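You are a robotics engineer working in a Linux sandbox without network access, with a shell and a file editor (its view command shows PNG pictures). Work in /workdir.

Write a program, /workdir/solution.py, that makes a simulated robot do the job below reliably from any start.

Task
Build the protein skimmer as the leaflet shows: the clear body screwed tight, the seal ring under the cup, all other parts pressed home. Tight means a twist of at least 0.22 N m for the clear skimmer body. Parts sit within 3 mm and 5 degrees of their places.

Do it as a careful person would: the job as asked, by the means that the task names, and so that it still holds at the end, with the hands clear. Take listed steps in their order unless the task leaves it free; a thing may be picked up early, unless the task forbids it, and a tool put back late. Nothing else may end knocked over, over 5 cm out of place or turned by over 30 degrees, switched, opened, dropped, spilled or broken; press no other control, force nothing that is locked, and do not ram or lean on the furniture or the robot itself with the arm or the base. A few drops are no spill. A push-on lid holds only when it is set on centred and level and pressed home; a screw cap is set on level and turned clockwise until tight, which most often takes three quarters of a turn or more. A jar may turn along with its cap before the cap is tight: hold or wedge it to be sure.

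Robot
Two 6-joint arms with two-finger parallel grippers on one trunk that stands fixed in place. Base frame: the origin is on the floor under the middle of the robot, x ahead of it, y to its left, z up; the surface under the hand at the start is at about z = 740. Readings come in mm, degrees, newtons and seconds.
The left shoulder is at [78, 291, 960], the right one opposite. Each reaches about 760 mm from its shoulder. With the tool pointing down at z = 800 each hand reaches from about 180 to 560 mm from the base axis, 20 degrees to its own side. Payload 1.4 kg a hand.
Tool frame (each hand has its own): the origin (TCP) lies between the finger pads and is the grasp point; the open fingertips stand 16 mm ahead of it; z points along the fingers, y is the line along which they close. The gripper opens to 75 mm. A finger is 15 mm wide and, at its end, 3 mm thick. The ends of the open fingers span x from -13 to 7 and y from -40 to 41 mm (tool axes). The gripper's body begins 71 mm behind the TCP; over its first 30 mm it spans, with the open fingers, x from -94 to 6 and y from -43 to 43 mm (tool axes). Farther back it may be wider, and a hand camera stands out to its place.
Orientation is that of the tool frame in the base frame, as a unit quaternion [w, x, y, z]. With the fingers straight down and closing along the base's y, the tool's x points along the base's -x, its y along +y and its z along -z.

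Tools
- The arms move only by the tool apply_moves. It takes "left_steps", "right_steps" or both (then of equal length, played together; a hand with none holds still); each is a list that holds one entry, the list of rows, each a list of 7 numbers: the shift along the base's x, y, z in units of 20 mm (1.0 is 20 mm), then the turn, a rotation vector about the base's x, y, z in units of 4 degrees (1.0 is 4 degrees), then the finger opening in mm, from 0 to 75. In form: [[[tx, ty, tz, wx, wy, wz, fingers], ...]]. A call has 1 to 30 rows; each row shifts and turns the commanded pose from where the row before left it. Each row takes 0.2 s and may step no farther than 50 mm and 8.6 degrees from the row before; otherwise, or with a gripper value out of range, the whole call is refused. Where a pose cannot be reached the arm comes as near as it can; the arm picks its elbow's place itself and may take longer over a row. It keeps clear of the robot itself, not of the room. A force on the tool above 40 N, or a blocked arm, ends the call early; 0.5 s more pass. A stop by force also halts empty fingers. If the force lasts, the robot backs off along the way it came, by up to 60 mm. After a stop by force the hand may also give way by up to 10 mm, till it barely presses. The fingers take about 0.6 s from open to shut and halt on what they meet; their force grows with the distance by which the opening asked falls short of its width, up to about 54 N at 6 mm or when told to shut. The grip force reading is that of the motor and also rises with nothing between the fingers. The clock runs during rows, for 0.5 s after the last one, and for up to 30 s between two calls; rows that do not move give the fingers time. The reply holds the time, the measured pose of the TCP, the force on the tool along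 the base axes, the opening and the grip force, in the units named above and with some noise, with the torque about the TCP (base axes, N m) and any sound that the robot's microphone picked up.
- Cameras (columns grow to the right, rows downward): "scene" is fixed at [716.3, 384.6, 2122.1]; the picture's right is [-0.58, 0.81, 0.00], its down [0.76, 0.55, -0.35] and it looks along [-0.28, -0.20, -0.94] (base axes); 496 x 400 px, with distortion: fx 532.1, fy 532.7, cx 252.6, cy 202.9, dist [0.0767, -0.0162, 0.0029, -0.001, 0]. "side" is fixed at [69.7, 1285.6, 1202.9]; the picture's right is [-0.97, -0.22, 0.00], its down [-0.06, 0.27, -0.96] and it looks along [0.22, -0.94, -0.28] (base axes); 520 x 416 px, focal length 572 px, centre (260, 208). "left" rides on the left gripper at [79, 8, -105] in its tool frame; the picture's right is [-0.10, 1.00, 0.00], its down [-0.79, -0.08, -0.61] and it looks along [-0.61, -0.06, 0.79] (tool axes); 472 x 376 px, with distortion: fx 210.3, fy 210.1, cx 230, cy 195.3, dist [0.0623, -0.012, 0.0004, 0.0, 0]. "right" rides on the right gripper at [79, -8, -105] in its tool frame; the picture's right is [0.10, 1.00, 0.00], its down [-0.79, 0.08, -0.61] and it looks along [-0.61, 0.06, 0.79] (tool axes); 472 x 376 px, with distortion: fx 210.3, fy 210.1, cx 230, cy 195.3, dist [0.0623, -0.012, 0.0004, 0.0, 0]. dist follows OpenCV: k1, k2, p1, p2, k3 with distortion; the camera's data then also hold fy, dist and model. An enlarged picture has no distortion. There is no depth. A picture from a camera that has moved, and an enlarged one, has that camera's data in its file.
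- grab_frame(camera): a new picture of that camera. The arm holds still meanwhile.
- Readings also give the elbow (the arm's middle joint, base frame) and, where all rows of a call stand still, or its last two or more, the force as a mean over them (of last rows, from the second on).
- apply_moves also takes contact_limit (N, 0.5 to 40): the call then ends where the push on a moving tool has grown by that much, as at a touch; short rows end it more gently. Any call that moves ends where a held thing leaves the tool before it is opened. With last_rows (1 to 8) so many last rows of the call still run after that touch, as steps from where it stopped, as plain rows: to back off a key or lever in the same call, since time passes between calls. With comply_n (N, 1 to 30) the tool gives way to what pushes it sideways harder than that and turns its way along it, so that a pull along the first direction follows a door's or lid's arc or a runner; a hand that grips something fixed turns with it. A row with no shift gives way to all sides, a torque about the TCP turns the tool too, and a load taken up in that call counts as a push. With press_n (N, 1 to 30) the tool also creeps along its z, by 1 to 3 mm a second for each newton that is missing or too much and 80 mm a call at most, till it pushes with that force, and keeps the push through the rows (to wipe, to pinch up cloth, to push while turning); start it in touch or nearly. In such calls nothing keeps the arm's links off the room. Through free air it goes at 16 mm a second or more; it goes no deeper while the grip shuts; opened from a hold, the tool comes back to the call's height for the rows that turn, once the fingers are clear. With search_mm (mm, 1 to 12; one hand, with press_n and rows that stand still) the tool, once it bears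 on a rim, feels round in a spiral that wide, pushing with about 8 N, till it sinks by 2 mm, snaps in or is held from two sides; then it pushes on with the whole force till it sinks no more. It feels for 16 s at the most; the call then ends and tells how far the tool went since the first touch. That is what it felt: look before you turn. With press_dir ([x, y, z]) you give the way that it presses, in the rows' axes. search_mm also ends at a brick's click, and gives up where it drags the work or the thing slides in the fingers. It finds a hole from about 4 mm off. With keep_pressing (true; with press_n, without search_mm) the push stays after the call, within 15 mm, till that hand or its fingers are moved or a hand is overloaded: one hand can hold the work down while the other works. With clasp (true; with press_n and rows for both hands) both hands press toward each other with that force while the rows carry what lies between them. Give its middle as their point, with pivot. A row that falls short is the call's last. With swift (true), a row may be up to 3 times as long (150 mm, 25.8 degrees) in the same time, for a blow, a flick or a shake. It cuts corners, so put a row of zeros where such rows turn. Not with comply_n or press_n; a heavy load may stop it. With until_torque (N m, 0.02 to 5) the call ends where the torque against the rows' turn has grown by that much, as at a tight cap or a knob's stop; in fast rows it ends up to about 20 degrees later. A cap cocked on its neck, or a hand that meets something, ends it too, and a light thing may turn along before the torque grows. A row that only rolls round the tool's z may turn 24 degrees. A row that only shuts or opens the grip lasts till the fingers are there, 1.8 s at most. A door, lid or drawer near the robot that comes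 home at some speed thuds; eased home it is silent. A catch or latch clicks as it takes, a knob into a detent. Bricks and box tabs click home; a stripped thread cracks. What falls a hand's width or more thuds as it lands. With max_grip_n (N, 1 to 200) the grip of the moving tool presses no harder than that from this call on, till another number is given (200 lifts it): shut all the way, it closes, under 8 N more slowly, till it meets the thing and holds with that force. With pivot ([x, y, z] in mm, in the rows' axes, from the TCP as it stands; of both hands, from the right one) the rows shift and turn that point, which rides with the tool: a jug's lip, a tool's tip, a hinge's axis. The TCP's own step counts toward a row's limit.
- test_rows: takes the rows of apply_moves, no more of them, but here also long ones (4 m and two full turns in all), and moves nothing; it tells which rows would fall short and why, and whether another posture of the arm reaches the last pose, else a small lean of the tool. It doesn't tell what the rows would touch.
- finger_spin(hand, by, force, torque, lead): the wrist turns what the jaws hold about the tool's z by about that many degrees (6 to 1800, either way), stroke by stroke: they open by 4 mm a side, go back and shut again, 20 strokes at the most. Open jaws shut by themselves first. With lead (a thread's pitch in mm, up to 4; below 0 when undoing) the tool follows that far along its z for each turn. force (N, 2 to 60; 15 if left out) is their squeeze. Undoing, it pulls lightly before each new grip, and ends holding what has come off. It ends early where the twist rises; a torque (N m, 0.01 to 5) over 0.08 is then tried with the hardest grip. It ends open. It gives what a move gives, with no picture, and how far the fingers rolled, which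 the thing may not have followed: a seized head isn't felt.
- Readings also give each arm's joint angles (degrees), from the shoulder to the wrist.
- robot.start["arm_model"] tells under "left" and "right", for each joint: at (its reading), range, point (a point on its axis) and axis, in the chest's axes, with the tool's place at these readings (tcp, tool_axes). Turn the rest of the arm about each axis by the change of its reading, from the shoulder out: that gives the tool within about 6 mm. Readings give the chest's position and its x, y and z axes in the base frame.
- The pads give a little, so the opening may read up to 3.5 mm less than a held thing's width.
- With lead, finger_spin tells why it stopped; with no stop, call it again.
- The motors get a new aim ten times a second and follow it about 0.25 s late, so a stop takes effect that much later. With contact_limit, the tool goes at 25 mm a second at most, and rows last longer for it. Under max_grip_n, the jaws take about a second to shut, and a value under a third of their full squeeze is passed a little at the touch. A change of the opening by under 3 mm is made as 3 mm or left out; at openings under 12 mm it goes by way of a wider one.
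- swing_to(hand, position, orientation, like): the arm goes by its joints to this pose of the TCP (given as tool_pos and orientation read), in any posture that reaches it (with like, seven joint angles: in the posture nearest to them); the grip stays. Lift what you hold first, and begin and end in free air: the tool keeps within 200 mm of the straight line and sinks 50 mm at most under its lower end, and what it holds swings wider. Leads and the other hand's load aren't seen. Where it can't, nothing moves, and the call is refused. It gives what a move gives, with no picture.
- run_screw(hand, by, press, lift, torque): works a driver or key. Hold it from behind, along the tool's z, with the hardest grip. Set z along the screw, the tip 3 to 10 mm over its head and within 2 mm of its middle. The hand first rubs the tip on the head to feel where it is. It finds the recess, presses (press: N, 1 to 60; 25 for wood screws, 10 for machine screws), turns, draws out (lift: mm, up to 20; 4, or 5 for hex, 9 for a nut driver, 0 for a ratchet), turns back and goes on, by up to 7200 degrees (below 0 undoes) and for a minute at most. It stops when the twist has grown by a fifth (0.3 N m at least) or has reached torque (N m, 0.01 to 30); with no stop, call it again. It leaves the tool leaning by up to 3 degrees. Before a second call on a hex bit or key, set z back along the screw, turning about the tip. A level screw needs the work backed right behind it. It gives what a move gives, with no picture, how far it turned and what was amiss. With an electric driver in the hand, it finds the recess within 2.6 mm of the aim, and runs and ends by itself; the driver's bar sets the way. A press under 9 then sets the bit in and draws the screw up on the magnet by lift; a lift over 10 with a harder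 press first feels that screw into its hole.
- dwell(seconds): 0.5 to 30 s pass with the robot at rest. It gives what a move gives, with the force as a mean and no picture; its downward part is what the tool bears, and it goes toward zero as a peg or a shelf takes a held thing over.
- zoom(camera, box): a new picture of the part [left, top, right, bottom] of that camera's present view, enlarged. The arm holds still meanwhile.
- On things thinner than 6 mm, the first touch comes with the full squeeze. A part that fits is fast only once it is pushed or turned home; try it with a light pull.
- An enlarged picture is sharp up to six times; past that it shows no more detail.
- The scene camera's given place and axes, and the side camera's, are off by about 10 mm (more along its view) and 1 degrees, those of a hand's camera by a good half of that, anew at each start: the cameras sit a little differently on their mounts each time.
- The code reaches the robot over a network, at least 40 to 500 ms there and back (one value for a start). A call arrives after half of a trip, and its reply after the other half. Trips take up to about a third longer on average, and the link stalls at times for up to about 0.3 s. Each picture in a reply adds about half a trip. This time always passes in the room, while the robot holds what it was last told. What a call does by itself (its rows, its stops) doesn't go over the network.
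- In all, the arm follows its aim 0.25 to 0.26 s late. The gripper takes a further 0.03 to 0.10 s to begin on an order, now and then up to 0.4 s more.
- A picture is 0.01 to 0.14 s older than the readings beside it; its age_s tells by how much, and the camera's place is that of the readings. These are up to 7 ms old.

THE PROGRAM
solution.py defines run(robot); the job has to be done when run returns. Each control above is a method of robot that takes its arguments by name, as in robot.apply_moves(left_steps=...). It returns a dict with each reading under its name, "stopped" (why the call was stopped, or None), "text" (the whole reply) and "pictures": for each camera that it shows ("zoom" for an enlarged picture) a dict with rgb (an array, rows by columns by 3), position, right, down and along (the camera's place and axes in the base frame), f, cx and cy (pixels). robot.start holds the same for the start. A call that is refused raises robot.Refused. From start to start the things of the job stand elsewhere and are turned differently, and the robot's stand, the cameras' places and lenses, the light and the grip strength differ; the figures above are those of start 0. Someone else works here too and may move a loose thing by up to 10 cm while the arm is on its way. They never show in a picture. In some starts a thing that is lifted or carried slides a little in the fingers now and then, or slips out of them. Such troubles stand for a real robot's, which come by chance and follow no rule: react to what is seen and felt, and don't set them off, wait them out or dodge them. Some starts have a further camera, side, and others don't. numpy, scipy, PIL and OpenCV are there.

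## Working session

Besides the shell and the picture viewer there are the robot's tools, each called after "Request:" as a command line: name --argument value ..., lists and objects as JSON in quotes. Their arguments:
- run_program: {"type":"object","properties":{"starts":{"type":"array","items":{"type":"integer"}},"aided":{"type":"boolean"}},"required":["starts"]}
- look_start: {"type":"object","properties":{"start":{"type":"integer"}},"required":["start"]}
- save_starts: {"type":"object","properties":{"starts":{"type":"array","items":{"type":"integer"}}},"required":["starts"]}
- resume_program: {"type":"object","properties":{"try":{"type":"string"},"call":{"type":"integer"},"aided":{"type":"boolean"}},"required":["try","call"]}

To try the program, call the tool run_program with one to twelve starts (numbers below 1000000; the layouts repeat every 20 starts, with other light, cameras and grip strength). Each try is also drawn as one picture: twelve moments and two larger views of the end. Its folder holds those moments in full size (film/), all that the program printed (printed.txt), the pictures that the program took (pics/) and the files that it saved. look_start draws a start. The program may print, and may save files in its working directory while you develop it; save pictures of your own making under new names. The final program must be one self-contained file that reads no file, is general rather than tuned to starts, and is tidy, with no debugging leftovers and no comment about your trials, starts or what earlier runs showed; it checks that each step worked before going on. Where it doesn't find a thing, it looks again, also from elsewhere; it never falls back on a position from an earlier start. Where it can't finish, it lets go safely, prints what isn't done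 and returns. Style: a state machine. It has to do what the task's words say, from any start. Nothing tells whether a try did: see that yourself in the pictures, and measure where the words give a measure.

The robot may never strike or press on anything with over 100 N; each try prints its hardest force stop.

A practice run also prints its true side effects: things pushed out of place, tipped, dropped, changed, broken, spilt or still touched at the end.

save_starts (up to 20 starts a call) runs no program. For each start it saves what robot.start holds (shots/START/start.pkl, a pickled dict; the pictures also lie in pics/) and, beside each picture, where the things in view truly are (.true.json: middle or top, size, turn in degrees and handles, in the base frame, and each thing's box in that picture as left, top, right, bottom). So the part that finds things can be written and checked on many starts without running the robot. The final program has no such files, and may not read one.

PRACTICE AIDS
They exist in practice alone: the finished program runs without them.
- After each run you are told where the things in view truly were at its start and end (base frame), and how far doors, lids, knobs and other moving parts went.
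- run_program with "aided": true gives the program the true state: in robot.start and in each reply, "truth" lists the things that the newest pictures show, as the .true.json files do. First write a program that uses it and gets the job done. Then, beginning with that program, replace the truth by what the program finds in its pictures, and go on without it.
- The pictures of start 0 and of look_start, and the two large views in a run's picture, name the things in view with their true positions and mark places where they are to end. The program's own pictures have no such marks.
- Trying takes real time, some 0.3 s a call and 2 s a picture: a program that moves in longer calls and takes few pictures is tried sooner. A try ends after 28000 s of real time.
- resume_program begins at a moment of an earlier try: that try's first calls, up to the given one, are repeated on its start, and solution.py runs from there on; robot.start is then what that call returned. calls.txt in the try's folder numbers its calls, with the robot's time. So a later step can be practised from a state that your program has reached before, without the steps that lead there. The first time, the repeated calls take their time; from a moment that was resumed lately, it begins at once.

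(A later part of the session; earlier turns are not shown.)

```bash
cd /workdir && pkill -f tmp/synth.py; wc -l src/*.py && cat src/j_job.py
```

```text
   209 src/a_geom.py
   202 src/b_solids.py
   109 src/c_shapes.py
   229 src/d_vision.py
   186 src/e_search.py
   213 src/f_belief.py
   205 src/g_arm.py
   171 src/h_eyes.py
   376 src/i_plan.py
   564 src/j_job.py
   149 src/z_dev.py
  2613 total
# ------------------------------------------------------------------ the job

SEARCH_ORDER = ("leaflet", "base", "holder", "ring", "tube", "body", "muffler", "plate", "lid", "knob", "cup", "pipe")
LOOKOUTS = ((290, 250, -15, 0), (350, 130, -85, 10), (340, 330, 35, 5), (330, 200, -20, 25))  # x, y, facing, lean
FAR_LOOKOUTS = ((420, 440, 15, 10), (440, 200, -15, 15), (280, 480, 60, 5), (250, 60, -70, 0))
PUSHES = (5, 11, 17, 24, 30, 34)  # N
SCREW_STEP, PITCH = 3 * DEG, 3.0
SCREW_PUSH, HOLD_DOWN = 10.0, 28.0  # N at first and at most; the push keeps the base from turning along
SNUG, FIRM, TIGHT = 0.17, 0.33, 0.42  # N m as read, which includes up to 0.08 of friction in the wrist
MOST_TRIES, MOST_STROKES = 20, 20  # for one step of the leaflet


class Assembly:
    """The state machine. Each state is a method that returns the next one; Trouble leads to `recover`.

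    survey > calibrate > explore > choose > reach > close_in > grasp
    grasp > set_down > choose                        to turn a part or to pass it to the other arm
    grasp > line_up > press > release > choose       the ring needs no pressing
    grasp > line_up > set_on > screw <> regrip > release > choose
    close_in > tamp > release > choose               if the ring hangs on the neck
    choose > finish
    recover > get_clear > survey                     and after too many tries: give_up > finish
    """

    def __init__(self, robot):
        self.robot = robot
        belief = Belief()
        self.parts = {name: Part(belief, name) for name in SHAPES}
        self.arms = {side: Arm(robot, belief, side) for side in SHOULDER}
        self.eyes = Eyes(robot, belief, self.parts, self.arms)
        self.planner = Planner(self.parts, self.arms)
        self.todo = list(SEATS)
        self.tally = collections.Counter()  # of tries, troubles, pushes and strokes in the present step
        self.calibrated = self.sited = False
        self.part, self.arm, self.helper, self.move = self.parts["base"], self.arms["left"], None, None

    def run(self):
        state = self.survey
        while state != self.finish:
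            try:
                state = state()
            except Exception as trouble:  # whatever it is, the hands must end up safe
                print(f"{state.__name__}: {trouble}")
                self.tally.update(("tries", "troubles"))
                state = self.recover
            if self.tally["tries"] > MOST_TRIES:
                state = self.give_up()
        self.finish()

    # ---- moving

    def go(self, arm, T):
        arm.travel(self.planner.route(arm, arm.linkage.solve(T)))

    def park(self, arm):
        x, lean = (340, 0) if arm.held else (150, 22)  # a load stays over the table
        goal = joints(arm.side, tool_pose((x, 520 * arm.sign, 1020), -15 * DEG * arm.sign, lean * DEG))
        if np.abs(arm.q - goal).max() > 5 * DEG:
            arm.travel(self.planner.route(arm, goal))

    def go_to_lookout(self, arm, x, y, facing, lean):
        self.go(arm, tool_pose((x, y * arm.sign, 1000), facing * DEG * arm.sign, lean * DEG))

    def post_helper(self, tool, rise):
        """The other hand takes up a place from which it sees the joint from the side."""
        helper, seat = self.planner.other(self.arm), SEATS[self.part.name]
        mouth = self.seat(seat.mouth)
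        marks = at(mouth, heading(np.arange(8) * 45 * DEG) * (seat.radius + 6) + 2 * EZ)
        postures = self.arm.linkage.solve(np.array([tool, shifted(tool, rise * EZ), backed(tool, BACK_OFF)]))
        helper.opening, self.helper = 75.0, None
        for q in self.planner.lookout(helper, mouth[:3, 3], marks, postures):
            with contextlib.suppress(Trouble):
                helper.travel(self.planner.route(helper, q))
                self.eyes.glance(helper.side)
                self.helper = helper
                return
        self.park(helper)

    def draw_back(self):
        """Draws the hand back along its fingers, as far as the joints allow."""
        tools = np.array([backed(self.arm.T, far) for far in np.linspace(BACK_OFF, LEAST_BACK_OFF, 4)])
        fine = joint_room(self.arm.linkage.solve(tools[:-1])) > 2 * DEG
        self.arm.glide(tools[np.r_[fine, True].argmax()], step=6.0)

    def bear(self, start, end):
        """Changes the push on the part, along the axis of its seat, from one force to another."""
        goal = self.on_axis()
        forces = np.linspace(start, end, 2 + int(abs(end - start) / 3))[1:]
        self.arm.trace([self.tool_for(goal)] * len(forces), -forces[:, None] * goal[:3, 2], goal[:3, 3])

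    # ---- the part and its seat

    def seat(self, height=None):
        """The pose of the part on the axis of its seat: at home, or at a height."""
        seat = SEATS[self.part.name]
        return self.parts[seat.onto].T @ pose((seat.x, 0, seat.home if height is None else height))

    def misfit(self):
        """How far the part is beside the axis of its seat, how far above home, and how far tilted in degrees."""
        local = inv(self.seat()) @ self.part.T
        return vec(norm(local[:2, 3]), local[2, 3], angle_between(local[:3, 2], EZ) / DEG)

    def past_mouth(self):
        seat = SEATS[self.part.name]
        return self.misfit()[1] < seat.mouth - seat.home - 2.5

    def entered(self):
        """Whether the part has gone in at the mouth of its seat."""
        return self.part.name in SEATS and self.past_mouth() and (np.abs(self.misfit()) < (5, 16, 10)).all()

    def aligned(self, goal):
        """The part's pose at a goal; a round part keeps its spin."""
        part = self.part
        return pose(goal[:3, 3], turn_onto(part.axis, goal[:3, 2]) @ part.T[:3, :3]) if part.name in ROUND else goal

    def tool_for(self, goal):
        return self.aligned(goal) @ inv(self.part.local)

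    def on_axis(self):
        """The pose on the axis of the seat that is nearest to the part."""
        return self.aligned(self.seat(SEATS[self.part.name].home + self.misfit()[1]))

    # ---- looking

    def watch(self, camera, part):
        """Makes sure that a thing is where it is thought to be, or has only been nudged."""
        if part.slant > 45:
            part.jostle(0.7, DEG)
        if self.eyes.look(camera, [part])[part.name] == MISSING:
            if self.loose(part):
                part.jostle(5, 4 * DEG)
            if self.eyes.look(camera, [part])[part.name] == MISSING:
                raise Trouble(f"the {part.name} is not where it was")

    def look_about(self):
        """The working hand takes its bearings, and the scene camera checks on loose things that it misses."""
        for name, result in self.eyes.glance(self.arm.side).items():
            if result == MISSING and not self.parts[name].parent and not self.tally["troubles"]:
                self.watch("scene", self.parts[name])

    def loose(self, part):
        return part is not self.arm.held and (part.name in self.todo or part.name not in SEATS)

    def missing(self):
        return [self.parts[name] for name in SEARCH_ORDER if not self.parts[name].known]

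    def seek(self, camera, view):
        """Looks for the missing things: in the holder, on their seats and all over the table."""
        search = Search(view)
        for part in self.missing():
            places = [("holder", IN_HOLDER[part.name])] if part.name in IN_HOLDER else []
            if part is self.part and part.name in self.todo:
                seat = SEATS[part.name]
                places.append((seat.onto, (seat.x, 0, seat.home + 2)))
            if part.known or any(self.eyes.finds_on(camera, part, self.parts[on], place) for on, place in places):
                continue
            if self.loose(part):
                self.eyes.finds_on_table(camera, part, search)
        return search

    def allow_slide(self, shift, turn):
        """The held part may have slid between the pads."""
        T = self.arm.T
        droop, roll = (turn if free else 0.2 * DEG for free in (self.move.grasp.out, self.part.name not in ROUND))
        self.part.loosen((shift, 0.1, shift), (droop, turn, roll), T[:3, :3], at(T, PINCH))

    def check_load(self):
        """Finds out how the part lies in the fingers."""
        for shift, turn in ((1, 2 * DEG), (3, 9 * DEG)):
            self.allow_slide(shift, turn)
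            if self.eyes.look(self.arm.side, [self.arm.fingers, self.part])[self.part.name] != MISSING:
                return

    def measure(self, closely):
        """Looks at the part and its seat with both hands' cameras, and tells whether any sees the part."""
        seat = SEATS[self.part.name]
        onto = self.parts[seat.onto]
        rim = heading(np.arange(8) * 45 * DEG) * seat.radius
        points = np.vstack([at(self.seat(seat.mouth - 8), rim), at(self.part.T, rim + 8 * EZ), at(self.part.T, rim)])
        if not closely:
            points = np.vstack([at(thing.T, thing.corners()) for thing in (onto, self.part)])
        things = [self.parts["base"]] * (seat.onto != "base") + [onto, self.part]
        seen = [self.eyes.look(arm.side, things, points, 8.0) for arm in (self.arm, self.helper) if arm]
        results = {view[onto.name] for view in seen}
        if MISSING in results and SEEN not in results and not any(view["base"] == SEEN for view in seen):
            raise Trouble(f"the {onto.name} is not where it was")
        return any(view[self.part.name] == SEEN for view in seen)

    # ---- gripping

    def take_hold(self):
        """Shuts the fingers on the part, which centres it between them."""
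        arm, part, grasp = self.arm, self.part, self.move.grasp
        arm.grip(0)
        if not 0.8 * grasp.width - 1.5 < arm.width < grasp.width + 2.5:
            raise Trouble(f"the fingers have missed the {part.name}")
        arm.held, arm.held_width = part, arm.width
        part.hand_over(arm.linkage)
        part.loosen((1, 3, 0.5), 2 * DEG, arm.T[:3, :3], at(arm.T, PINCH))
        jaws = arm.T[:3, 1]
        pinched = at(part.T, EX * grasp.x + EZ * at(inv(part.local), PINCH + EZ * grasp.shallow)[2])
        pinched += jaws * math.copysign(grasp.out, jaws @ (arm.T[:3, 3] - pinched))
        centred = turned(part.T, turn_onto(part.axis, unit(part.axis - jaws * (jaws @ part.axis))), pinched)
        part.pin(shifted(centred, jaws * (jaws @ (arm.T[:3, 3] - pinched))), pinched, (50, 0.4, 50),
                 (0.7 * DEG, 1, 0.7 * DEG), arm.T[:3, :3], arm.linkage)

    def let_go(self, parent):
        """Opens the fingers. A body that is left on its thread is known to be in line with the base."""
        arm, part = self.arm, self.part
        arm.held = None
        part.hand_over(parent)
        arm.grip(self.move.grasp.opening)
        if parent and part.name == "body":
            part.loosen(3, 2 * DEG)
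            part.pin(self.on_axis(), part.origin, (0.2, 0.2, 9), (0.2 * DEG, 0.2 * DEG, 9), other=parent)

    # ---- states: finding things

    def survey(self):
        """With the arms out of the way: makes sure of the known things, and searches for the others."""
        for arm in self.arms.values():
            self.park(arm)
        for name in SEARCH_ORDER:
            part = self.parts[name]
            if part.known and self.loose(part):
                part.jostle(3, 3 * DEG)
                if self.eyes.examine("scene", part) == MISSING:
                    part.forget()
        self.sited &= self.parts["base"].known
        if self.missing():
            self.planner.near_edge = self.seek("scene", self.eyes.overview("scene")).near_edge()
        return self.explore if self.calibrated else self.calibrate

    def calibrate(self):
        """Each hand looks at its fingers, and at the table from a few postures."""
        for arm in self.arms.values():
            tips = at(arm.T, [(x, y, z) for x, z in ((7, 16), (-40, -25)) for y in (-45, 45)])
            for _ in range(2):
                self.eyes.look(arm.side, [arm.fingers], tips)
            lost = True
            for lookout in LOOKOUTS:
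                self.go_to_lookout(arm, *lookout)
                lost = not self.eyes.glance(arm.side, lost) and lost
            if lost:
                raise Trouble(f"the {arm.side} hand's camera finds nothing")
            self.park(arm)
        self.calibrated = True
        return self.explore

    def explore(self):
        """Searches from elsewhere for what the scene camera has not found: from the side, and by the hands."""
        def complete():
            return all(self.parts[name].known for name in ["base", *self.todo])

        if not complete() and "side" in self.eyes.cameras and self.eyes.glance("side", lost=True):
            self.seek("side", self.eyes.overview("side"))
        for arm in self.arms.values():
            for lookout in LOOKOUTS + FAR_LOOKOUTS:
                if not complete():
                    self.go_to_lookout(arm, *lookout)
                    self.eyes.glance(arm.side)
                    self.seek(arm.side, self.eyes.cameras[arm.side].view())
            self.park(arm)
        return self.choose

    # ---- states: taking a part

    def choose(self):
        """Decides what to move next, with which arm, and where to."""
        if not self.todo:
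            return self.finish
        self.tally["tries"] += 1
        for name in ("base", self.todo[0]):
            if not self.parts[name].known:
                self.eyes.demand -= 0.1
                raise Trouble(f"the {name} is nowhere to be seen")
        bare = "plate" in self.todo and self.parts["plate"].parent is not self.parts["base"]
        move = self.planner.base_move(self.todo) if bare and not self.sited else None
        self.sited = move is None
        if self.arm.held:
            return self.line_up if self.sited and self.move.goal is None else self.put_by
        if self.todo[0] == "ring" and self.parts["ring"].parent is self.parts["body"]:
            jaws = heading(azimuth(self.parts["ring"].axis) + self.tally["tamps"] // 2 * 60 * DEG)
            self.part, self.move = self.parts["body"], self.planner.astride(jaws)
        else:
            self.part = self.parts["base" if move else self.todo[0]]
            self.move = move or self.planner.next_move(self.part.name)
        self.arm, self.helper = self.arms[self.move.side], None
        return self.reach

    def reach(self):
        """Brings the open fingers around the part, looking at it on the way."""
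        arm, part, hold = self.arm, self.part, self.move.hold
        self.park(self.planner.other(arm))
        arm.opening = self.move.grasp.opening
        high = shifted(backed(part.T @ hold, BACK_OFF), LIFT * EZ)
        if joint_room(arm.linkage.solve(high)) > 3 * DEG:
            self.go(arm, high)
            self.look_about()
            self.watch(arm.side, part)
        self.go(arm, backed(part.T @ hold, BACK_OFF))
        self.watch(arm.side, part)
        goal = backed(part.T @ hold, 26)
        arm.settle(goal, at(goal, PINCH), goal[:3, 2], (2, 3), tries=2)
        self.watch(arm.side, part)
        arm.glide(backed(part.T @ hold, 4), step=3.0)
        return self.close_in

    def close_in(self):
        """Puts the pads right where they are to pinch."""
        arm, part = self.arm, self.part
        for _ in range(3):
            goal = part.T @ self.move.hold
            arm.settle(goal, at(goal, PINCH), goal[:3, 2], (1.3, 1.2))
            self.watch(arm.side, part)
            if (arm.miss(part.T @ self.move.hold, at(goal, PINCH), goal[:3, 2]) < (2.0, 1.8)).all():
                break
        if self.move.grasp.dip:
            arm.glide(shifted(part.T @ self.move.hold, -self.move.grasp.dip * EZ), step=1.0)
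        return self.tamp if self.move.grasp == COLLAR else self.grasp

    def grasp(self):
        """Takes the part and lifts it, unless it is in its seat already."""
        entered = self.entered()
        self.take_hold()
        self.arm.heard = ""
        if entered:
            return self.screw if self.part.name == "body" else self.press
        self.arm.glide(shifted(self.arm.T, LIFT * EZ), step=5.0)
        self.check_load()
        return self.line_up if self.move.goal is None else self.set_down

    def put_by(self):
        """Finds a place for a part that can't go where it was meant to."""
        self.move = self.planner.lay_by(self.arm, self.move)
        return self.set_down

    def set_down(self):
        """Stands or lays the part on the table."""
        arm, part, goal = self.arm, self.part, self.move.goal
        cost, tool = self.planner.placing(arm, self.move.grasp, goal)
        if cost == np.inf:
            return self.put_by
        self.go(arm, shifted(tool, (LIFT - 5) * EZ))
        self.check_load()
        self.look_about()
        tool = shifted(self.tool_for(goal), arm.overhang * EZ)
        arm.settle(shifted(tool, 10 * EZ), at(goal, middle(part.name)), -EZ, (2, 2))
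        arm.glide(shifted(tool, -2 * EZ), step=2.0)
        if arm.weight:
            arm.trace([arm.T] * 2, -arm.weight * EZ, part.middle)
        self.let_go(None)
        self.draw_back()
        if part.name == "base":
            self.sited = not self.move.stopgap
        part.rest = part.nearest_rest()
        part.loosen(2, 3 * DEG, pivot=part.middle)
        part.pin(part.rest_pose(), part.middle, (50, 50, 0.2), (0.2 * DEG, 0.2 * DEG, 1))
        if part.slant > 45:
            part.jostle(8, 6 * DEG)
            self.eyes.look("scene", [part])
        self.watch(arm.side, part)
        return self.choose

    # ---- states: fitting it

    def line_up(self):
        """Brings the part just over its seat, guided by both hands' cameras."""
        arm, part, seat = self.arm, self.part, SEATS[self.part.name]
        rise = seat.clear - seat.home + HOVER
        cost, tool = self.planner.placing(arm, self.move.grasp, self.seat(seat.home + seat.drop), rise, fitting=True)
        if cost == np.inf:
            return self.put_by
        self.go(arm, shifted(tool, rise * EZ))
        self.check_load()
        self.watch(arm.side, self.parts["base"])
        self.post_helper(tool, rise)
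        self.allow_slide(1, 2 * DEG)
        self.measure(False)
        if seat.clear > seat.mouth:
            self.hover(seat.clear + 4, 2.0)
        if part.name == "ring":  # it falls down the neck by itself
            self.hover(seat.mouth + arm.overhang + 2.5, 0.55)
            return self.release
        self.hover(seat.mouth + 4, 0.8)
        return self.set_on if part.name == "body" else self.press

    def hover(self, height, tolerance):
        """Holds the part on the axis of its seat at a height."""
        arm = self.arm
        for _ in range(4):
            goal = self.seat(height)
            arm.settle(self.tool_for(goal), goal[:3, 3], -goal[:3, 2], (tolerance, 2.5))
            self.allow_slide(0.3, 0.5 * DEG)
            if not self.measure(True):
                self.check_load()
            goal = self.seat(height)
            if arm.miss(self.tool_for(goal), goal[:3, 3], goal[:3, 2])[0] < 1.3 * tolerance:
                return

    def press(self):
        """Pushes the part home, harder and harder till it snaps in."""
        arm, force = self.arm, 0
        arm.glide(self.tool_for(self.seat()), step=1.5)
        for more in PUSHES:
            if "snap" in arm.heard:
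                break
            if force == PUSHES[0] and not self.past_mouth():
                return self.feel
            self.bear(force, more)
            force = more
        self.bear(force, 0)
        self.tally["pushes"] += 1
        if "snap" not in arm.heard and self.tally["pushes"] < 2:
            raise Trouble(f"the {self.part.name} has not snapped in")
        return self.release

    def feel(self):
        """The part bears on the rim of its seat, so it feels round for the way in."""
        arm = self.arm
        self.tally["tries"] += 1
        self.bear(0, 0)
        arm.send([joints(arm.side, arm.command)] * 3, press_n=8, search_mm=5, press_dir=[0.0, 0.0, -1.0])
        sunk = self.past_mouth()
        arm.pin_command()
        if not sunk:
            raise Trouble(f"the {self.part.name} does not go in")
        self.allow_slide(2, 3 * DEG)
        self.part.pin(self.on_axis(), self.part.origin, (0.3, 0.3, 9), 1, other=self.parts["base"])
        return self.release if "snap" in arm.heard else self.press

    def tamp(self):
        """The fingers centre the ring by closing on the collar below it, and then push it down from the rim."""
        arm, tool = self.arm, self.part.T @ self.move.hold
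        self.part = self.parts["ring"]
        self.tally["tamps"] += 1
        arm.grip(COLLAR.width - 2)
        arm.grip(60)
        over = shifted(tool, 36 * EZ)
        arm.glide(over, step=4.0)
        arm.settle(over, at(over, PINCH), -EZ, (1, 2))
        for opening in (41, 44):
            arm.grip(opening)
            arm.glide(shifted(tool, 17 * EZ), step=1.5)
            arm.glide(over, step=4.0)
        return self.release

    def set_on(self):
        """Lowers the body on to its thread."""
        self.arm.glide(self.tool_for(self.seat(SEATS["body"].home + 4)), step=1.5)
        self.measure(True)
        if not self.entered():
            raise Trouble("the body does not go on to its thread")
        self.park(self.planner.other(self.arm))
        self.helper = None
        return self.screw

    def screw(self):
        """One clockwise stroke. Toward the end of the thread it goes step by step, reading the twist after each."""
        arm, seat, push = self.arm, self.on_axis(), SCREW_PUSH
        self.tally["strokes"] += 1
        if self.tally["strokes"] % MOST_STROKES == 0:
            raise Trouble("the body does not get tight")
        tools = self.planner.sweep(arm, self.tool_for(seat), seat, -SCREW_STEP)[1:]
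        free = (min(self.misfit()[1], 4.5) - 1.8) / PITCH * 2 * math.pi / SCREW_STEP
        self.bear(0, push)
        while len(tools):
            count = int(np.clip(free, 1, 15))
            arm.trace(tools[:count], -push * seat[:3, 2], seat[:3, 3])
            tools, free, twist = tools[count:], free - count, arm.torque @ seat[:3, 2]
            self.tally["firm"] += twist > FIRM
            if twist > TIGHT or self.tally["firm"] > 3:
                self.bear(push, 0)
                return self.release
            if twist > SNUG:
                free, push = 0, min(push + 5, HOLD_DOWN)
        self.bear(push, 0)
        return self.regrip

    def regrip(self):
        """The open fingers go back round the body for the next stroke."""
        arm, part, base = self.arm, self.part, self.parts["base"]

        def straight_over():
            spun = azimuth((inv(part.T) @ arm.T)[:3, 0]) + math.pi
            return part.T @ GRASPS["body"][0].hold(spun)

        self.let_go(base)
        base.jostle(1.5, 3 * DEG)
        arm.trace(self.planner.sweep(arm, shifted(straight_over(), 3 * EZ), part.T, 7 * DEG))
        self.measure(False)
        goal = straight_over()
        arm.settle(goal, at(goal, PINCH), goal[:3, 2], (1.2, 1.5))
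        self.take_hold()
        return self.screw

    def release(self):
        """Lets go of the part and checks where it sits."""
        part, onto = self.part, self.parts[SEATS[self.part.name].onto]
        self.let_go(onto)
        self.draw_back()
        self.parts["base"].jostle(*((2, 6 * DEG) if part.name == "body" else (1, 0.7 * DEG)))
        if part.name == "ring":
            self.watch(self.arm.side, onto)
            askew = self.seat(127) @ spin(2, np.arange(0, 360, 45) * DEG) @ spin(1, 18 * DEG)
            part.put(self.eyes.likeliest(self.arm.side, part, [self.seat(), *askew]), onto)
        part.loosen((1, 1, 3), 2 * DEG)
        seen = [self.measure(closely) for closely in (False, True)]
        if not any(seen) or (np.abs(self.misfit()) > ((4, 4, 6) if "snap" in self.arm.heard else (3, 2.5, 5))).any():
            if part.name == "ring" and self.tally["tamps"] < 4:
                return self.choose
            raise Trouble(f"the {part.name} does not sit as it should")
        part.pin(self.aligned(self.seat()), part.origin, 0.3, (0.3 * DEG, 0.3 * DEG, 9), other=onto)
        self.todo.remove(part.name)
        self.tally.clear()
        self.planner.mishaps.clear()
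        self.eyes.demand = CONVINCING
        return self.choose

    # ---- states: trouble and the end

    def recover(self):
        """After any trouble. A part that has snapped in all the same only has to be let go."""
        self.helper = None
        self.planner.mishaps.append(self.arm.T)
        for arm in self.arms.values():
            arm.pin_command()
        if self.arm.held and self.entered() and "snap" in self.arm.heard:
            return self.release
        return self.get_clear

    def get_clear(self):
        """Takes the working hand away. It leaves a part that is in its seat, and keeps one that is not."""
        arm = self.arm
        if arm.held and self.entered():
            self.let_go(self.parts[SEATS[self.part.name].onto])
            self.part.loosen(1, 2 * DEG)
        elif self.move and not arm.held:
            arm.grip(max(arm.opening, self.move.grasp.opening))
        way_out = self.planner.way_out(arm)
        if way_out is not None:
            arm.glide(way_out, step=6.0)
        return self.survey

    def give_up(self):
        """Gets the working hand clear, and sets down what it holds."""
        for state in (self.recover, self.get_clear):
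                state()
        for _ in range(3):
                if self.arm.held:
                    self.put_by()()
        return self.finish

    def finish(self):
        for arm in self.arms.values():
                self.park(arm)
        print("Not fitted: " + ", ".join(self.todo) if self.todo else "The skimmer is built.")


def run(robot):
    Assembly(robot).run()
```

```bash
cd /workdir && cat src/i_plan.py
```

```text
# ------------------------------------------------------------------ planning

PINCH = vec(0, 0, 10.5)  # the middle of the finger pads


class Grasp(NamedTuple):
    """Where a part can be pinched."""
    height: float  # on its axis
    width: float  # of what lies between the pads
    shallow: float = 0.0  # how much nearer to the fingertips than the middle of the pads
    dip: float = 0.0  # how much deeper the fingertips then go, unless they meet what the part lies on
    out: float = 0.0  # how far off the axis, for a part that is taken by its wall
    x: float = 0.0  # where that axis is in the part
    makeshift: bool = False  # good only for moving the part about on the table

    @property
    def opening(self):
        return min(75.0, self.width + 17)

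    def hold(self, turn, lean=0.0, sign=1):
        """The tool's pose in the part's frame."""
        pinch = pose(self.x * EX + self.height * EZ) @ spin(2, turn) @ pose(np.multiply.outer(sign * self.out, EY))
        return pinch @ spin(1, math.pi - lean) @ pose(-PINCH - EZ * self.shallow)


class Seat(NamedTuple):
    """Where a part goes. Heights are those of its origin in the frame of the part that takes it."""
    onto: str
    x: float
    home: float
    mouth: float  # where the two first meet
    clear: float  # where it has passed all that it goes over
    radius: float  # of the joint
    drop: float = 0.0  # how far above home it is let go


GRASPS = {
    "base": [Grasp(44, 20), Grasp(37, 28, x=DRAIN_X, makeshift=True), Grasp(60, 18, x=PUMP_X, makeshift=True)],
    "plate": [Grasp(17, 18), Grasp(18.5, 18)],
    "body": [Grasp(130.5, 38), Grasp(132, 38), Grasp(102, 48, makeshift=True),
             Grasp(78, 55, shallow=-3, makeshift=True), Grasp(4.5, 4.7, shallow=3, out=36.6, makeshift=True)],
    "ring": [Grasp(2, 4.6, shallow=7.5, dip=3, out=22)],
    "cup": [Grasp(46, 59)],
    "lid": [Grasp(22.5, 13), Grasp(24, 13)],
    "pipe": [Grasp(98, 20)],
    "knob": [Grasp(14, 28), Grasp(18, 28)],
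    "tube": [Grasp(80, 7.8, shallow=5, dip=1.5)],
    "muffler": [Grasp(27, 26, shallow=3), Grasp(21, 26, shallow=3.5, makeshift=True)],
}
COLLAR = Grasp(116.5, 49)  # round the collar on the body's neck, which carries the ring
SEATS = {"plate": Seat("base", 0, 48, 62, 62, 5), "body": Seat("base", 0, 34, 45, 68, 34),
         "ring": Seat("body", 0, 117, 135, 135, 19, 24), "cup": Seat("body", 0, 121, 135, 135, 19),
         "lid": Seat("cup", 0, 55, 61.6, 61.6, 26), "pipe": Seat("base", DRAIN_X, 28, 44, 44, 10),
         "knob": Seat("pipe", 0, 99, 114.4, 114.4, 10), "tube": Seat("base", PUMP_X, 50, 66, 66, 4),
         "muffler": Seat("tube", 0, 86, 100, 100, 4)}
BACK_OFF, LEAST_BACK_OFF, LIFT, HOVER = 45.0, 18.0, 40.0, 16.0
FIRM_PUSH = 27.0  # N


class Move(NamedTuple):
    """An arm takes a part with its tool at `hold` in the part's frame, and brings it to `goal`, or else home."""
    side: str
    grasp: Grasp
    hold: np.ndarray
    goal: Optional[np.ndarray]
    stopgap: bool = False  # the goal is only a place to be rid of the part


def backed(T, distance):
    return T @ pose((0, 0, -distance))


def upright(T):
    """The same pose of a round thing, with its y level."""
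    return T if T[2, 2] > 0.99 else pose(T[:3, 3]) @ spin(2, azimuth(T[:3, 2])) @ spin(1, angle_between(T[:3, 2], EZ))


def home_pose(name, base):
    """Where a part belongs if the base stands at a pose."""
    if name == "base":
        return base
    return home_pose(SEATS[name].onto, base) @ pose((SEATS[name].x, 0, SEATS[name].home))


class Planner:
    """Chooses grasps, places and ways that the arms can manage without touching anything."""

    def __init__(self, parts, arms):
        self.parts, self.arms = parts, arms
        self.near_edge = 300.0
        self.mishaps = []  # tool poses at which something has gone wrong

    def obstacles(self, *without):
        return [TRUNK] + [part for part in self.parts.values()
                          if part.known and part.name not in without and not isinstance(part.parent, Linkage)]

    def other(self, arm):
        return self.arms["right" if arm.side == "left" else "left"]

    @staticmethod
    def gaps(arm, q, things, opening=None, laden=True, most=60.0):
        """The room that an arm has at each of some joint readings, to the things and to the table."""
        centres, radii = arm.balls(q, opening, laden)
        radii = radii + 4 * (radii > 12.6)
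        turret = (norm(centres - SHOULDER[arm.side]) - radii)[..., :-Arm.LINK_BALLS].min(-1) - 85
        return np.minimum(clearance(centres, radii, things, most), turret), (centres[..., 2] - radii).min(-1) - TABLE

    def effort(self, arm, tools, things, grasp, rise, fitting=False):
        """How awkward each tool pose is to come to, along the fingers and from above; infinite if it can't be."""
        costs = np.full(len(tools), np.inf)
        q = arm.linkage.solve(np.stack([tools, backed(tools, BACK_OFF / 2), backed(tools, BACK_OFF),
                                        shifted(tools, EZ * rise)], 1))
        room = joint_room(q).min(1) / DEG
        fine = np.flatnonzero(room > 2.5)
        if len(fine):
            around, under = (g.min(1) for g in self.gaps(arm, q[fine], things, grasp.opening, False, 16))
            around = np.minimum(around, self.gaps(arm, q[fine, 0], things, grasp.width, False, 16)[0] + 1)
            cost = (np.maximum(10 - room[fine], 0) / 5) ** 2 + (np.maximum(16 - around, 0) / 7) ** 2 \
                + ((q[fine, 0, 4:] / (100 * DEG)) ** 2).sum(1) * 0.5 + 5 * np.maximum(0.3 - under, 0)
            if fitting:
                cost += self.press_cost(arm, tools[fine])
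            costs[fine] = np.where((around > 2.5) & (under > -3), cost, np.inf)
        return costs

    def press_cost(self, arm, tools):
        """A firm push takes a command far beyond the tool, and that too has to keep clear of the trunk."""
        q = arm.linkage.solve(tools)
        room = self.gaps(arm, q + arm.yield_to(q, -FIRM_PUSH * EZ, tools[:, None, :3, 3]), [TRUNK], 30, False, 10)[0]
        return (np.maximum(10 - room, 0) / 8) ** 2

    def misgivings(self, tools):
        """What speaks against tool poses besides the effort: jaws that are not level, and mishaps nearby."""
        return 20 * tools[:, 2, 1] ** 2 + sum(3.0 * (gap(tools, T)[0] < 50) * (gap(tools, T)[1] < 25 * DEG)
                                              for T in self.mishaps)

    def stances(self, name, T, things, fitting=False):
        """The ways to hold a part that is at T: for each arm and kind of hold, the cost and the best hold."""
        found, rise, leans, turns = {}, LIFT, range(-170, 181, 10), range(0, 360, 15)
        if name == "ring" and not fitting and T[2, 3] > TABLE + 10:  # the fingers close between the holder's rails
            turns, things = (90, 270), [thing for thing in things if thing is not self.parts["holder"]]
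        if fitting:
            seat = SEATS[name]
            T, rise = shifted(T, seat.drop * EZ), seat.clear - seat.home + HOVER
            leans = [0] if name == "body" else range(-50, 51, 10)
        for rank, grasp in enumerate(GRASPS[name]):
            if fitting and grasp.makeshift:
                continue
            kinds = np.array(list(itertools.product(leans, (1, -1) if grasp.out else (1,), turns)))
            tools = (upright(T) if name in ROUND else T) @ grasp.hold(kinds[:, 2] * DEG, kinds[:, 0] * DEG, kinds[:, 1])
            sound = (tools[:, 2, 2] < (0.2 if name == "body" else -0.4)) & (np.abs(tools[:, 2, 1]) < 0.72)
            hand = hand_balls(round(grasp.width + 5))
            sound[sound] = clearance(at(tools[sound], hand[:, :3]), hand[:, 3], [Thing(SHAPES[name], T)], 2) > 1.2
            kinds, tools = kinds[sound], tools[sound]
            steep = np.arccos(-tools[:, 2, 2].clip(-1, 1)) / ((22 if fitting else 45) * DEG)
            extra = steep ** 2 + self.misgivings(tools) + 0.2 * rank + 1.5 * grasp.makeshift
            for arm in self.arms.values():
                costs = self.effort(arm, tools, things, grasp, rise, fitting) + extra
                for k in np.argsort(costs)[:np.isfinite(costs).sum()]:
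                    kind = (arm.side, grasp, *kinds[k, :2 if name in ROUND else 3])
                    found.setdefault(kind, (costs[k], inv(T) @ tools[k]))
        return found

    def stages(self, name, things):
        """Poses in which a part can rest at roomy spots: some in easy reach of each arm, some in reach of both."""
        grid = np.stack(np.meshgrid(np.arange(max(self.near_edge + 55, 260), 560, 25), np.arange(-475.0, 480, 25)), -1)
        grid = grid.reshape(-1, 2)
        column = np.stack([np.c_[grid, np.full(len(grid), TABLE + z)] for z in (8, 50, 100)], 1)
        room = np.minimum(clearance(column, 0.0, things, 120), grid[:, 0] - self.near_edge + 30)
        left, right = (norm(grid - shoulder[:2]) for shoulder in SHOULDER.values())
        spots = []
        for far in (np.abs(left - 320), np.abs(right - 320), np.maximum(left, right) - 380) * 2:
            merit = room - 0.35 * far - sum(200 * (norm(grid - spot) < 70) for spot in spots)
            spots.append(grid[np.where(room > 45, merit, merit - 500).argmax()])
        poses = [resting(name, slant, yaw * DEG, spot) for spot in spots
                 for slant in RESTS[name] if slant < 120
                 for yaw in (range(0, 360, 30) if slant or name not in ROUND else (0,))]
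        return [T for T in poses if clearance(at(T, skin(name)[:, :3]), 2.0, things) > 18]

    def next_move(self, name):
        """The first move of the cheapest series of moves that brings a part home."""
        part, things = self.parts[name], self.obstacles(name)
        home = self.stances(name, home_pose(name, self.parts["base"].T), things, fitting=True)
        starts = self.stances(name, part.T, things)

        def link(here, there):
            shared = [key for key in here if key in there]
            return min(((3 + here[key][0] + there[key][0], key) for key in shared), default=(np.inf, None))

        best, key = link(starts, home)
        goal = None
        if best > 7:
            stages = self.stages(name, self.obstacles(name))
            ways = [self.stances(name, T, things) for T in stages]
            rolls = [3.0 * (T[2, 2] < 0.9) for T in stages]
            remaining = [roll + link(way, home)[0] for way, roll in zip(ways, rolls)]
            for _ in range(2):
                onward = sorted(range(len(ways)), key=remaining.__getitem__)[:30]
                remaining = [min([remaining[i]] + [rolls[i] + link(way, ways[k])[0] + remaining[k] for k in onward])
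                             for i, way in enumerate(ways)]
            for T, way, rest in zip(stages, ways, remaining):
                cost, first = link(starts, way)
                if cost + rest < best:
                    best, key, goal = cost + rest, first, T
        if key is None:
            raise Trouble(f"there is no way to bring the {name} home")
        return Move(*key[:2], starts[key][1], goal)

    def lay_by(self, arm, move):
        """A move that sets the held part down as it is held; best where it was meant to go, if that is still free."""
        name, things = arm.held.name, self.obstacles()
        stages = self.stages(name, things)
        if move.goal is not None and clearance(at(move.goal, skin(name)[:, :3]), 2.0, things) > 10:
            stages.append(move.goal)
        costs = [self.placing(arm, move.grasp, T)[0] + 3.0 * (T[2, 2] < 0.9) - 5.0 * (T is move.goal) for T in stages]
        if min(costs, default=np.inf) == np.inf:
            raise Trouble(f"there is no place to set the {name} down")
        goal = stages[np.argmin(costs)]
        return move if goal is move.goal else move._replace(goal=goal, stopgap=True)

    def site_cost(self, site, names):
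        """How awkward it is to take these parts, and to fit them, with the base at a site."""
        cost = 0.0
        built = [Thing(SHAPES[name], home_pose(name, site)) for name in ["base", *SEATS] if name not in names]
        for k, name in enumerate(names):
            things = self.obstacles(*(n for n in ["base", *SEATS] if n not in names[k + 1:])) + built
            homes = self.stances(name, home_pose(name, site), things, fitting=True)
            starts = self.stances(name, self.parts[name].T, things)
            direct = min((starts[key][0] + homes[key][0] for key in starts if key in homes), default=np.inf)
            staged = 5 + sum(min((c for c, _ in ways.values()), default=50) for ways in (starts, homes))
            cost += min(direct, staged)
            built.append(Thing(SHAPES[name], home_pose(name, site)))
        return cost

    def base_move(self, names):
        """A move that brings the base to where these parts can be fitted more easily, if that is worth it."""
        base, things = self.parts["base"], self.obstacles("base")
        sites = np.array([standing(x, y, yaw=yaw * DEG) for x in range(270, 480, 15) for y in range(-200, 201, 20)
                          for yaw in range(0, 360, 15)])
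        shell = at(sites, skin("base", 20)[:, :3])
        inside = shell[..., 0].min(1) > self.near_edge + 15
        sites, shell = sites[inside], shell[inside]
        room = clearance(shell, 0.0, things)
        reach = np.array([norm(sites[:, :2, 3] - shoulder[:2]) for shoulder in SHOULDER.values()])
        rough = (np.maximum(reach - 390, 0) ** 2).sum(0) / 2500 + (np.maximum(reach.min(0) - 390, 0) / 20) ** 2 \
            + ((60 - room) / 25) ** 2 + 1.5 * (1 - sites[:, 1, 0])
        starts = self.stances("base", base.T, things)
        best, move, tried = self.site_cost(base.T, names) - 3, None, []
        for site in sites[np.argsort(np.where(room > 14, rough, np.inf))[:min(300, (room > 14).sum())]]:
            if any(gap(site, other)[0] < 45 and gap(site, other)[1] < 40 * DEG for other in tried):
                continue
            tried.append(site)
            ends = self.stances("base", site, things)
            cost, key = min(((starts[key][0] + ends[key][0], key) for key in starts if key in ends), default=(99, None))
            cost += self.site_cost(site, names) if key else np.inf
            if cost < best:
                best, move = cost, Move(*key[:2], starts[key][1], site)
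            if len(tried) >= (6 if best < 60 else 20):
                break
        return move

    def placing(self, arm, grasp, goal, rise=LIFT, fitting=False):
        """The cost and the best tool pose to bring the held part to a goal; a round part may be spun for it."""
        part = arm.held
        turns = np.arange(0, 360, 5) * DEG if part.name in ROUND else np.zeros(1)
        tools = shifted(goal, arm.overhang * EZ) @ spin(2, turns) @ inv(part.local)
        costs = self.effort(arm, tools, self.obstacles(), grasp, rise, fitting) + self.misgivings(tools)
        return costs.min(), tools[costs.argmin()]

    def sweep(self, arm, tool, seat, step):
        """Tool poses, a step apart, as far as the arm can turn about a seat's axis; half a turn at most."""
        tools = seat @ spin(2, np.arange(0, math.pi / abs(step)) * step) @ inv(seat) @ tool
        q, lifted = arm.linkage.solve(np.array([tools, backed(tools, LEAST_BACK_OFF)]))
        around = self.gaps(arm, q, self.obstacles("body", "plate"), GRASPS["body"][0].opening, False)[0]
        room = np.min([joint_room(q) / DEG - 5, joint_room(lifted) / DEG - 2, around - 10], 0)
        jumps = np.abs(np.diff(q, axis=0)).max(1) > 4 * abs(step)
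        return tools[:1 + np.r_[jumps | (room[1:] < 0) & (room[1:] <= room[:-1]), True].argmax()]

    def astride(self, jaws):
        """A move that brings the fingers round the body's collar, closing as nearly along a direction as may be."""
        turns, leans = np.array(list(itertools.product(range(0, 360, 15), range(-20, 21, 10)))).T * DEG
        holds = COLLAR.hold(turns, leans)
        tools = self.parts["body"].T @ holds
        extra = (leans / (15 * DEG)) ** 2 - 8 * (tools[:, :3, 1] @ jaws) ** 2
        costs = np.array([self.effort(arm, tools, self.obstacles("body", "ring"), COLLAR, LIFT) + extra
                          for arm in self.arms.values()])
        if costs.min() == np.inf:
            raise Trouble("no hand can reach the body's neck")
        side, k = np.unravel_index(costs.argmin(), costs.shape)
        return Move(list(self.arms)[side], COLLAR, holds[k], None)

    def way_out(self, arm):
        """A tool pose close by that gets an arm clear, if there is one: back along the fingers, or up with a load."""
        tools = [shifted(arm.T, LIFT * EZ), backed(arm.T, BACK_OFF)][::1 if arm.held else -1]
        tools = np.array(tools + [blend(arm.T, T, 0.5) for T in tools])
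        q = arm.linkage.solve(tools)
        things = self.obstacles() + [self.other(arm).bulk()]
        least = min(20, *self.gaps(arm, arm.q, things))
        fine = (joint_room(q) > DEG) & (np.minimum(*self.gaps(arm, q, things)) > least)
        return tools[fine.argmax()] if fine.any() else None

    def lookout(self, arm, point, marks, worker_q):
        """Joint readings from which an arm's camera sees marks around a point, across the working camera's view."""
        worker = self.other(arm)
        busy = [worker.bulk(q) for q in worker_q]
        bearing, rise, distance, skew = np.array(list(itertools.product(
            np.arange(0, 360, 15) * DEG, vec(14, 26, 40) * DEG, (220, 290, 380), vec(-25, 0, 25) * DEG))).T
        eyes = point + distance[:, None] * (heading(bearing) * np.cos(rise)[:, None] + EZ * np.sin(rise)[:, None])
        mount = vec(79, 0, -105)
        q = arm.linkage.solve(tool_pose(eyes, bearing + math.pi + skew, 72 * DEG - rise) @ pose(-mount))
        fine = np.flatnonzero(joint_room(q) > 4 * DEG)
        around, under = self.gaps(arm, q[fine], self.obstacles() + busy, 75)
        fine = fine[np.minimum(around, under) > 35]
        own = at(worker.linkage.chain(worker_q[0])[0], mount) - point
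        costs = 2 * np.cos(bearing - azimuth(own)) ** 2 + distance / 200 + rise + np.abs(skew)
        fingers = Thing(worker.fingers.shape, worker.linkage.chain(worker_q[0])[0])
        centres, radii = worker.balls(worker_q[0], laden=False)
        hiding = self.obstacles() + [fingers, Thing([Balls(centres[radii > 12.6], radii[radii > 12.6])], np.eye(4))]
        fine = fine[np.argsort(costs[fine])[:60]]
        for k in fine:
            costs[k] += 8 * np.mean(cast(hiding, eyes[k], unit(marks - eyes[k]))[0] < norm(marks - eyes[k]) - 2)
        return q[fine[np.argsort(costs[fine])[:3]]]

    def route(self, arm, goal):
        """Joint readings by way of which an arm comes to a goal with room to spare."""
        things = self.obstacles() + [self.other(arm).bulk()]
        ends = np.array([arm.q, goal])
        nodes = list(ends)
        at_ends = np.minimum(*self.gaps(arm, ends, things))
        for q, room in zip(ends, at_ends):
            T = arm.linkage.chain(q)[0]
            inward = unit((SHOULDER[arm.side] - T[:3, 3]) * LEVEL)
            nodes += [arm.linkage.solve(shifted(T, EZ * up + inward * back))
                      for up, back in ((50, 0), (110, 0), (40, 90), (120, 80), (200, 50), (220, 150))]
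            if room < 30:
                aside = shifted(T, 35 * heading(np.arange(0, 360, 45) * DEG) + 10 * EZ)
                postures = arm.linkage.solve(aside)
                k = np.argmax(self.gaps(arm, postures, things)[0] - 100 * (joint_room(postures) < 2 * DEG))
                nodes += [arm.linkage.solve(shifted(aside[k], EZ * up)) for up in (0, 60, 140)]
        for yaw in np.linspace(*ends[:, 0], 4):
            nodes += [arm.linkage.solve(tool_pose(SHOULDER[arm.side] + heading(yaw) * out + EZ * up, yaw, lean * DEG))
                      for out, up, lean in ((200, 40, 0), (260, 140, 25), (380, 190, 55))]
        nodes = np.array(nodes)
        nodes[2:] = nodes[2:].clip(JOINT_LOW + 5 * DEG, JOINT_HIGH - 5 * DEG)
        apart = norm((nodes[:, None] - nodes) * vec(420, 420, 360, 240, 190, 90))

        def price(a, b):
            q = np.linspace(nodes[a], nodes[b], 2 + int(apart[a, b] / 18))
            room = np.minimum(*self.gaps(arm, q, things))
            from_ends = norm((q[:, None] - ends) * vec(420, 420, 360, 240, 190, 90))
            wanted = np.minimum((at_ends - 3 + 0.1 * from_ends).min(1), 24)
            if (room < np.minimum(wanted, 10)).any():
                return np.inf
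            toll = 1 + (np.maximum(45 - room, 0) / 15) ** 2
            if arm.held:  # a load is best kept low and over the table
                x, _, z = at(arm.linkage.chain(q)[0], arm.held.local[:3, 3]).T
                toll += (np.maximum(self.near_edge + 60 - x, 0) / 30) ** 2 + ((z - TABLE) / 150) ** 2
            return 40 + 80 * np.maximum(wanted - room, 0).max() + apart[a, b] * toll.mean()

        queue, done = [(0.0, 0.0, [0], True)], set()
        while queue:
            _, spent, path, priced = heapq.heappop(queue)
            node = path[-1]
            if node in done:
                continue
            if not priced:
                spent += price(path[-2], node)
                if np.isfinite(spent):
                    heapq.heappush(queue, (spent + apart[node, 1], spent, path, True))
            elif node == 1:
                return nodes[path[1:]]
            else:
                done.add(node)
                for onward in set(range(len(nodes))) - done:
                    guess = spent + 40 + apart[node, onward] + apart[onward, 1]
                    heapq.heappush(queue, (guess, spent, path + [onward], False))
        raise Trouble(f"there is no free way for the {arm.side} arm")
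```

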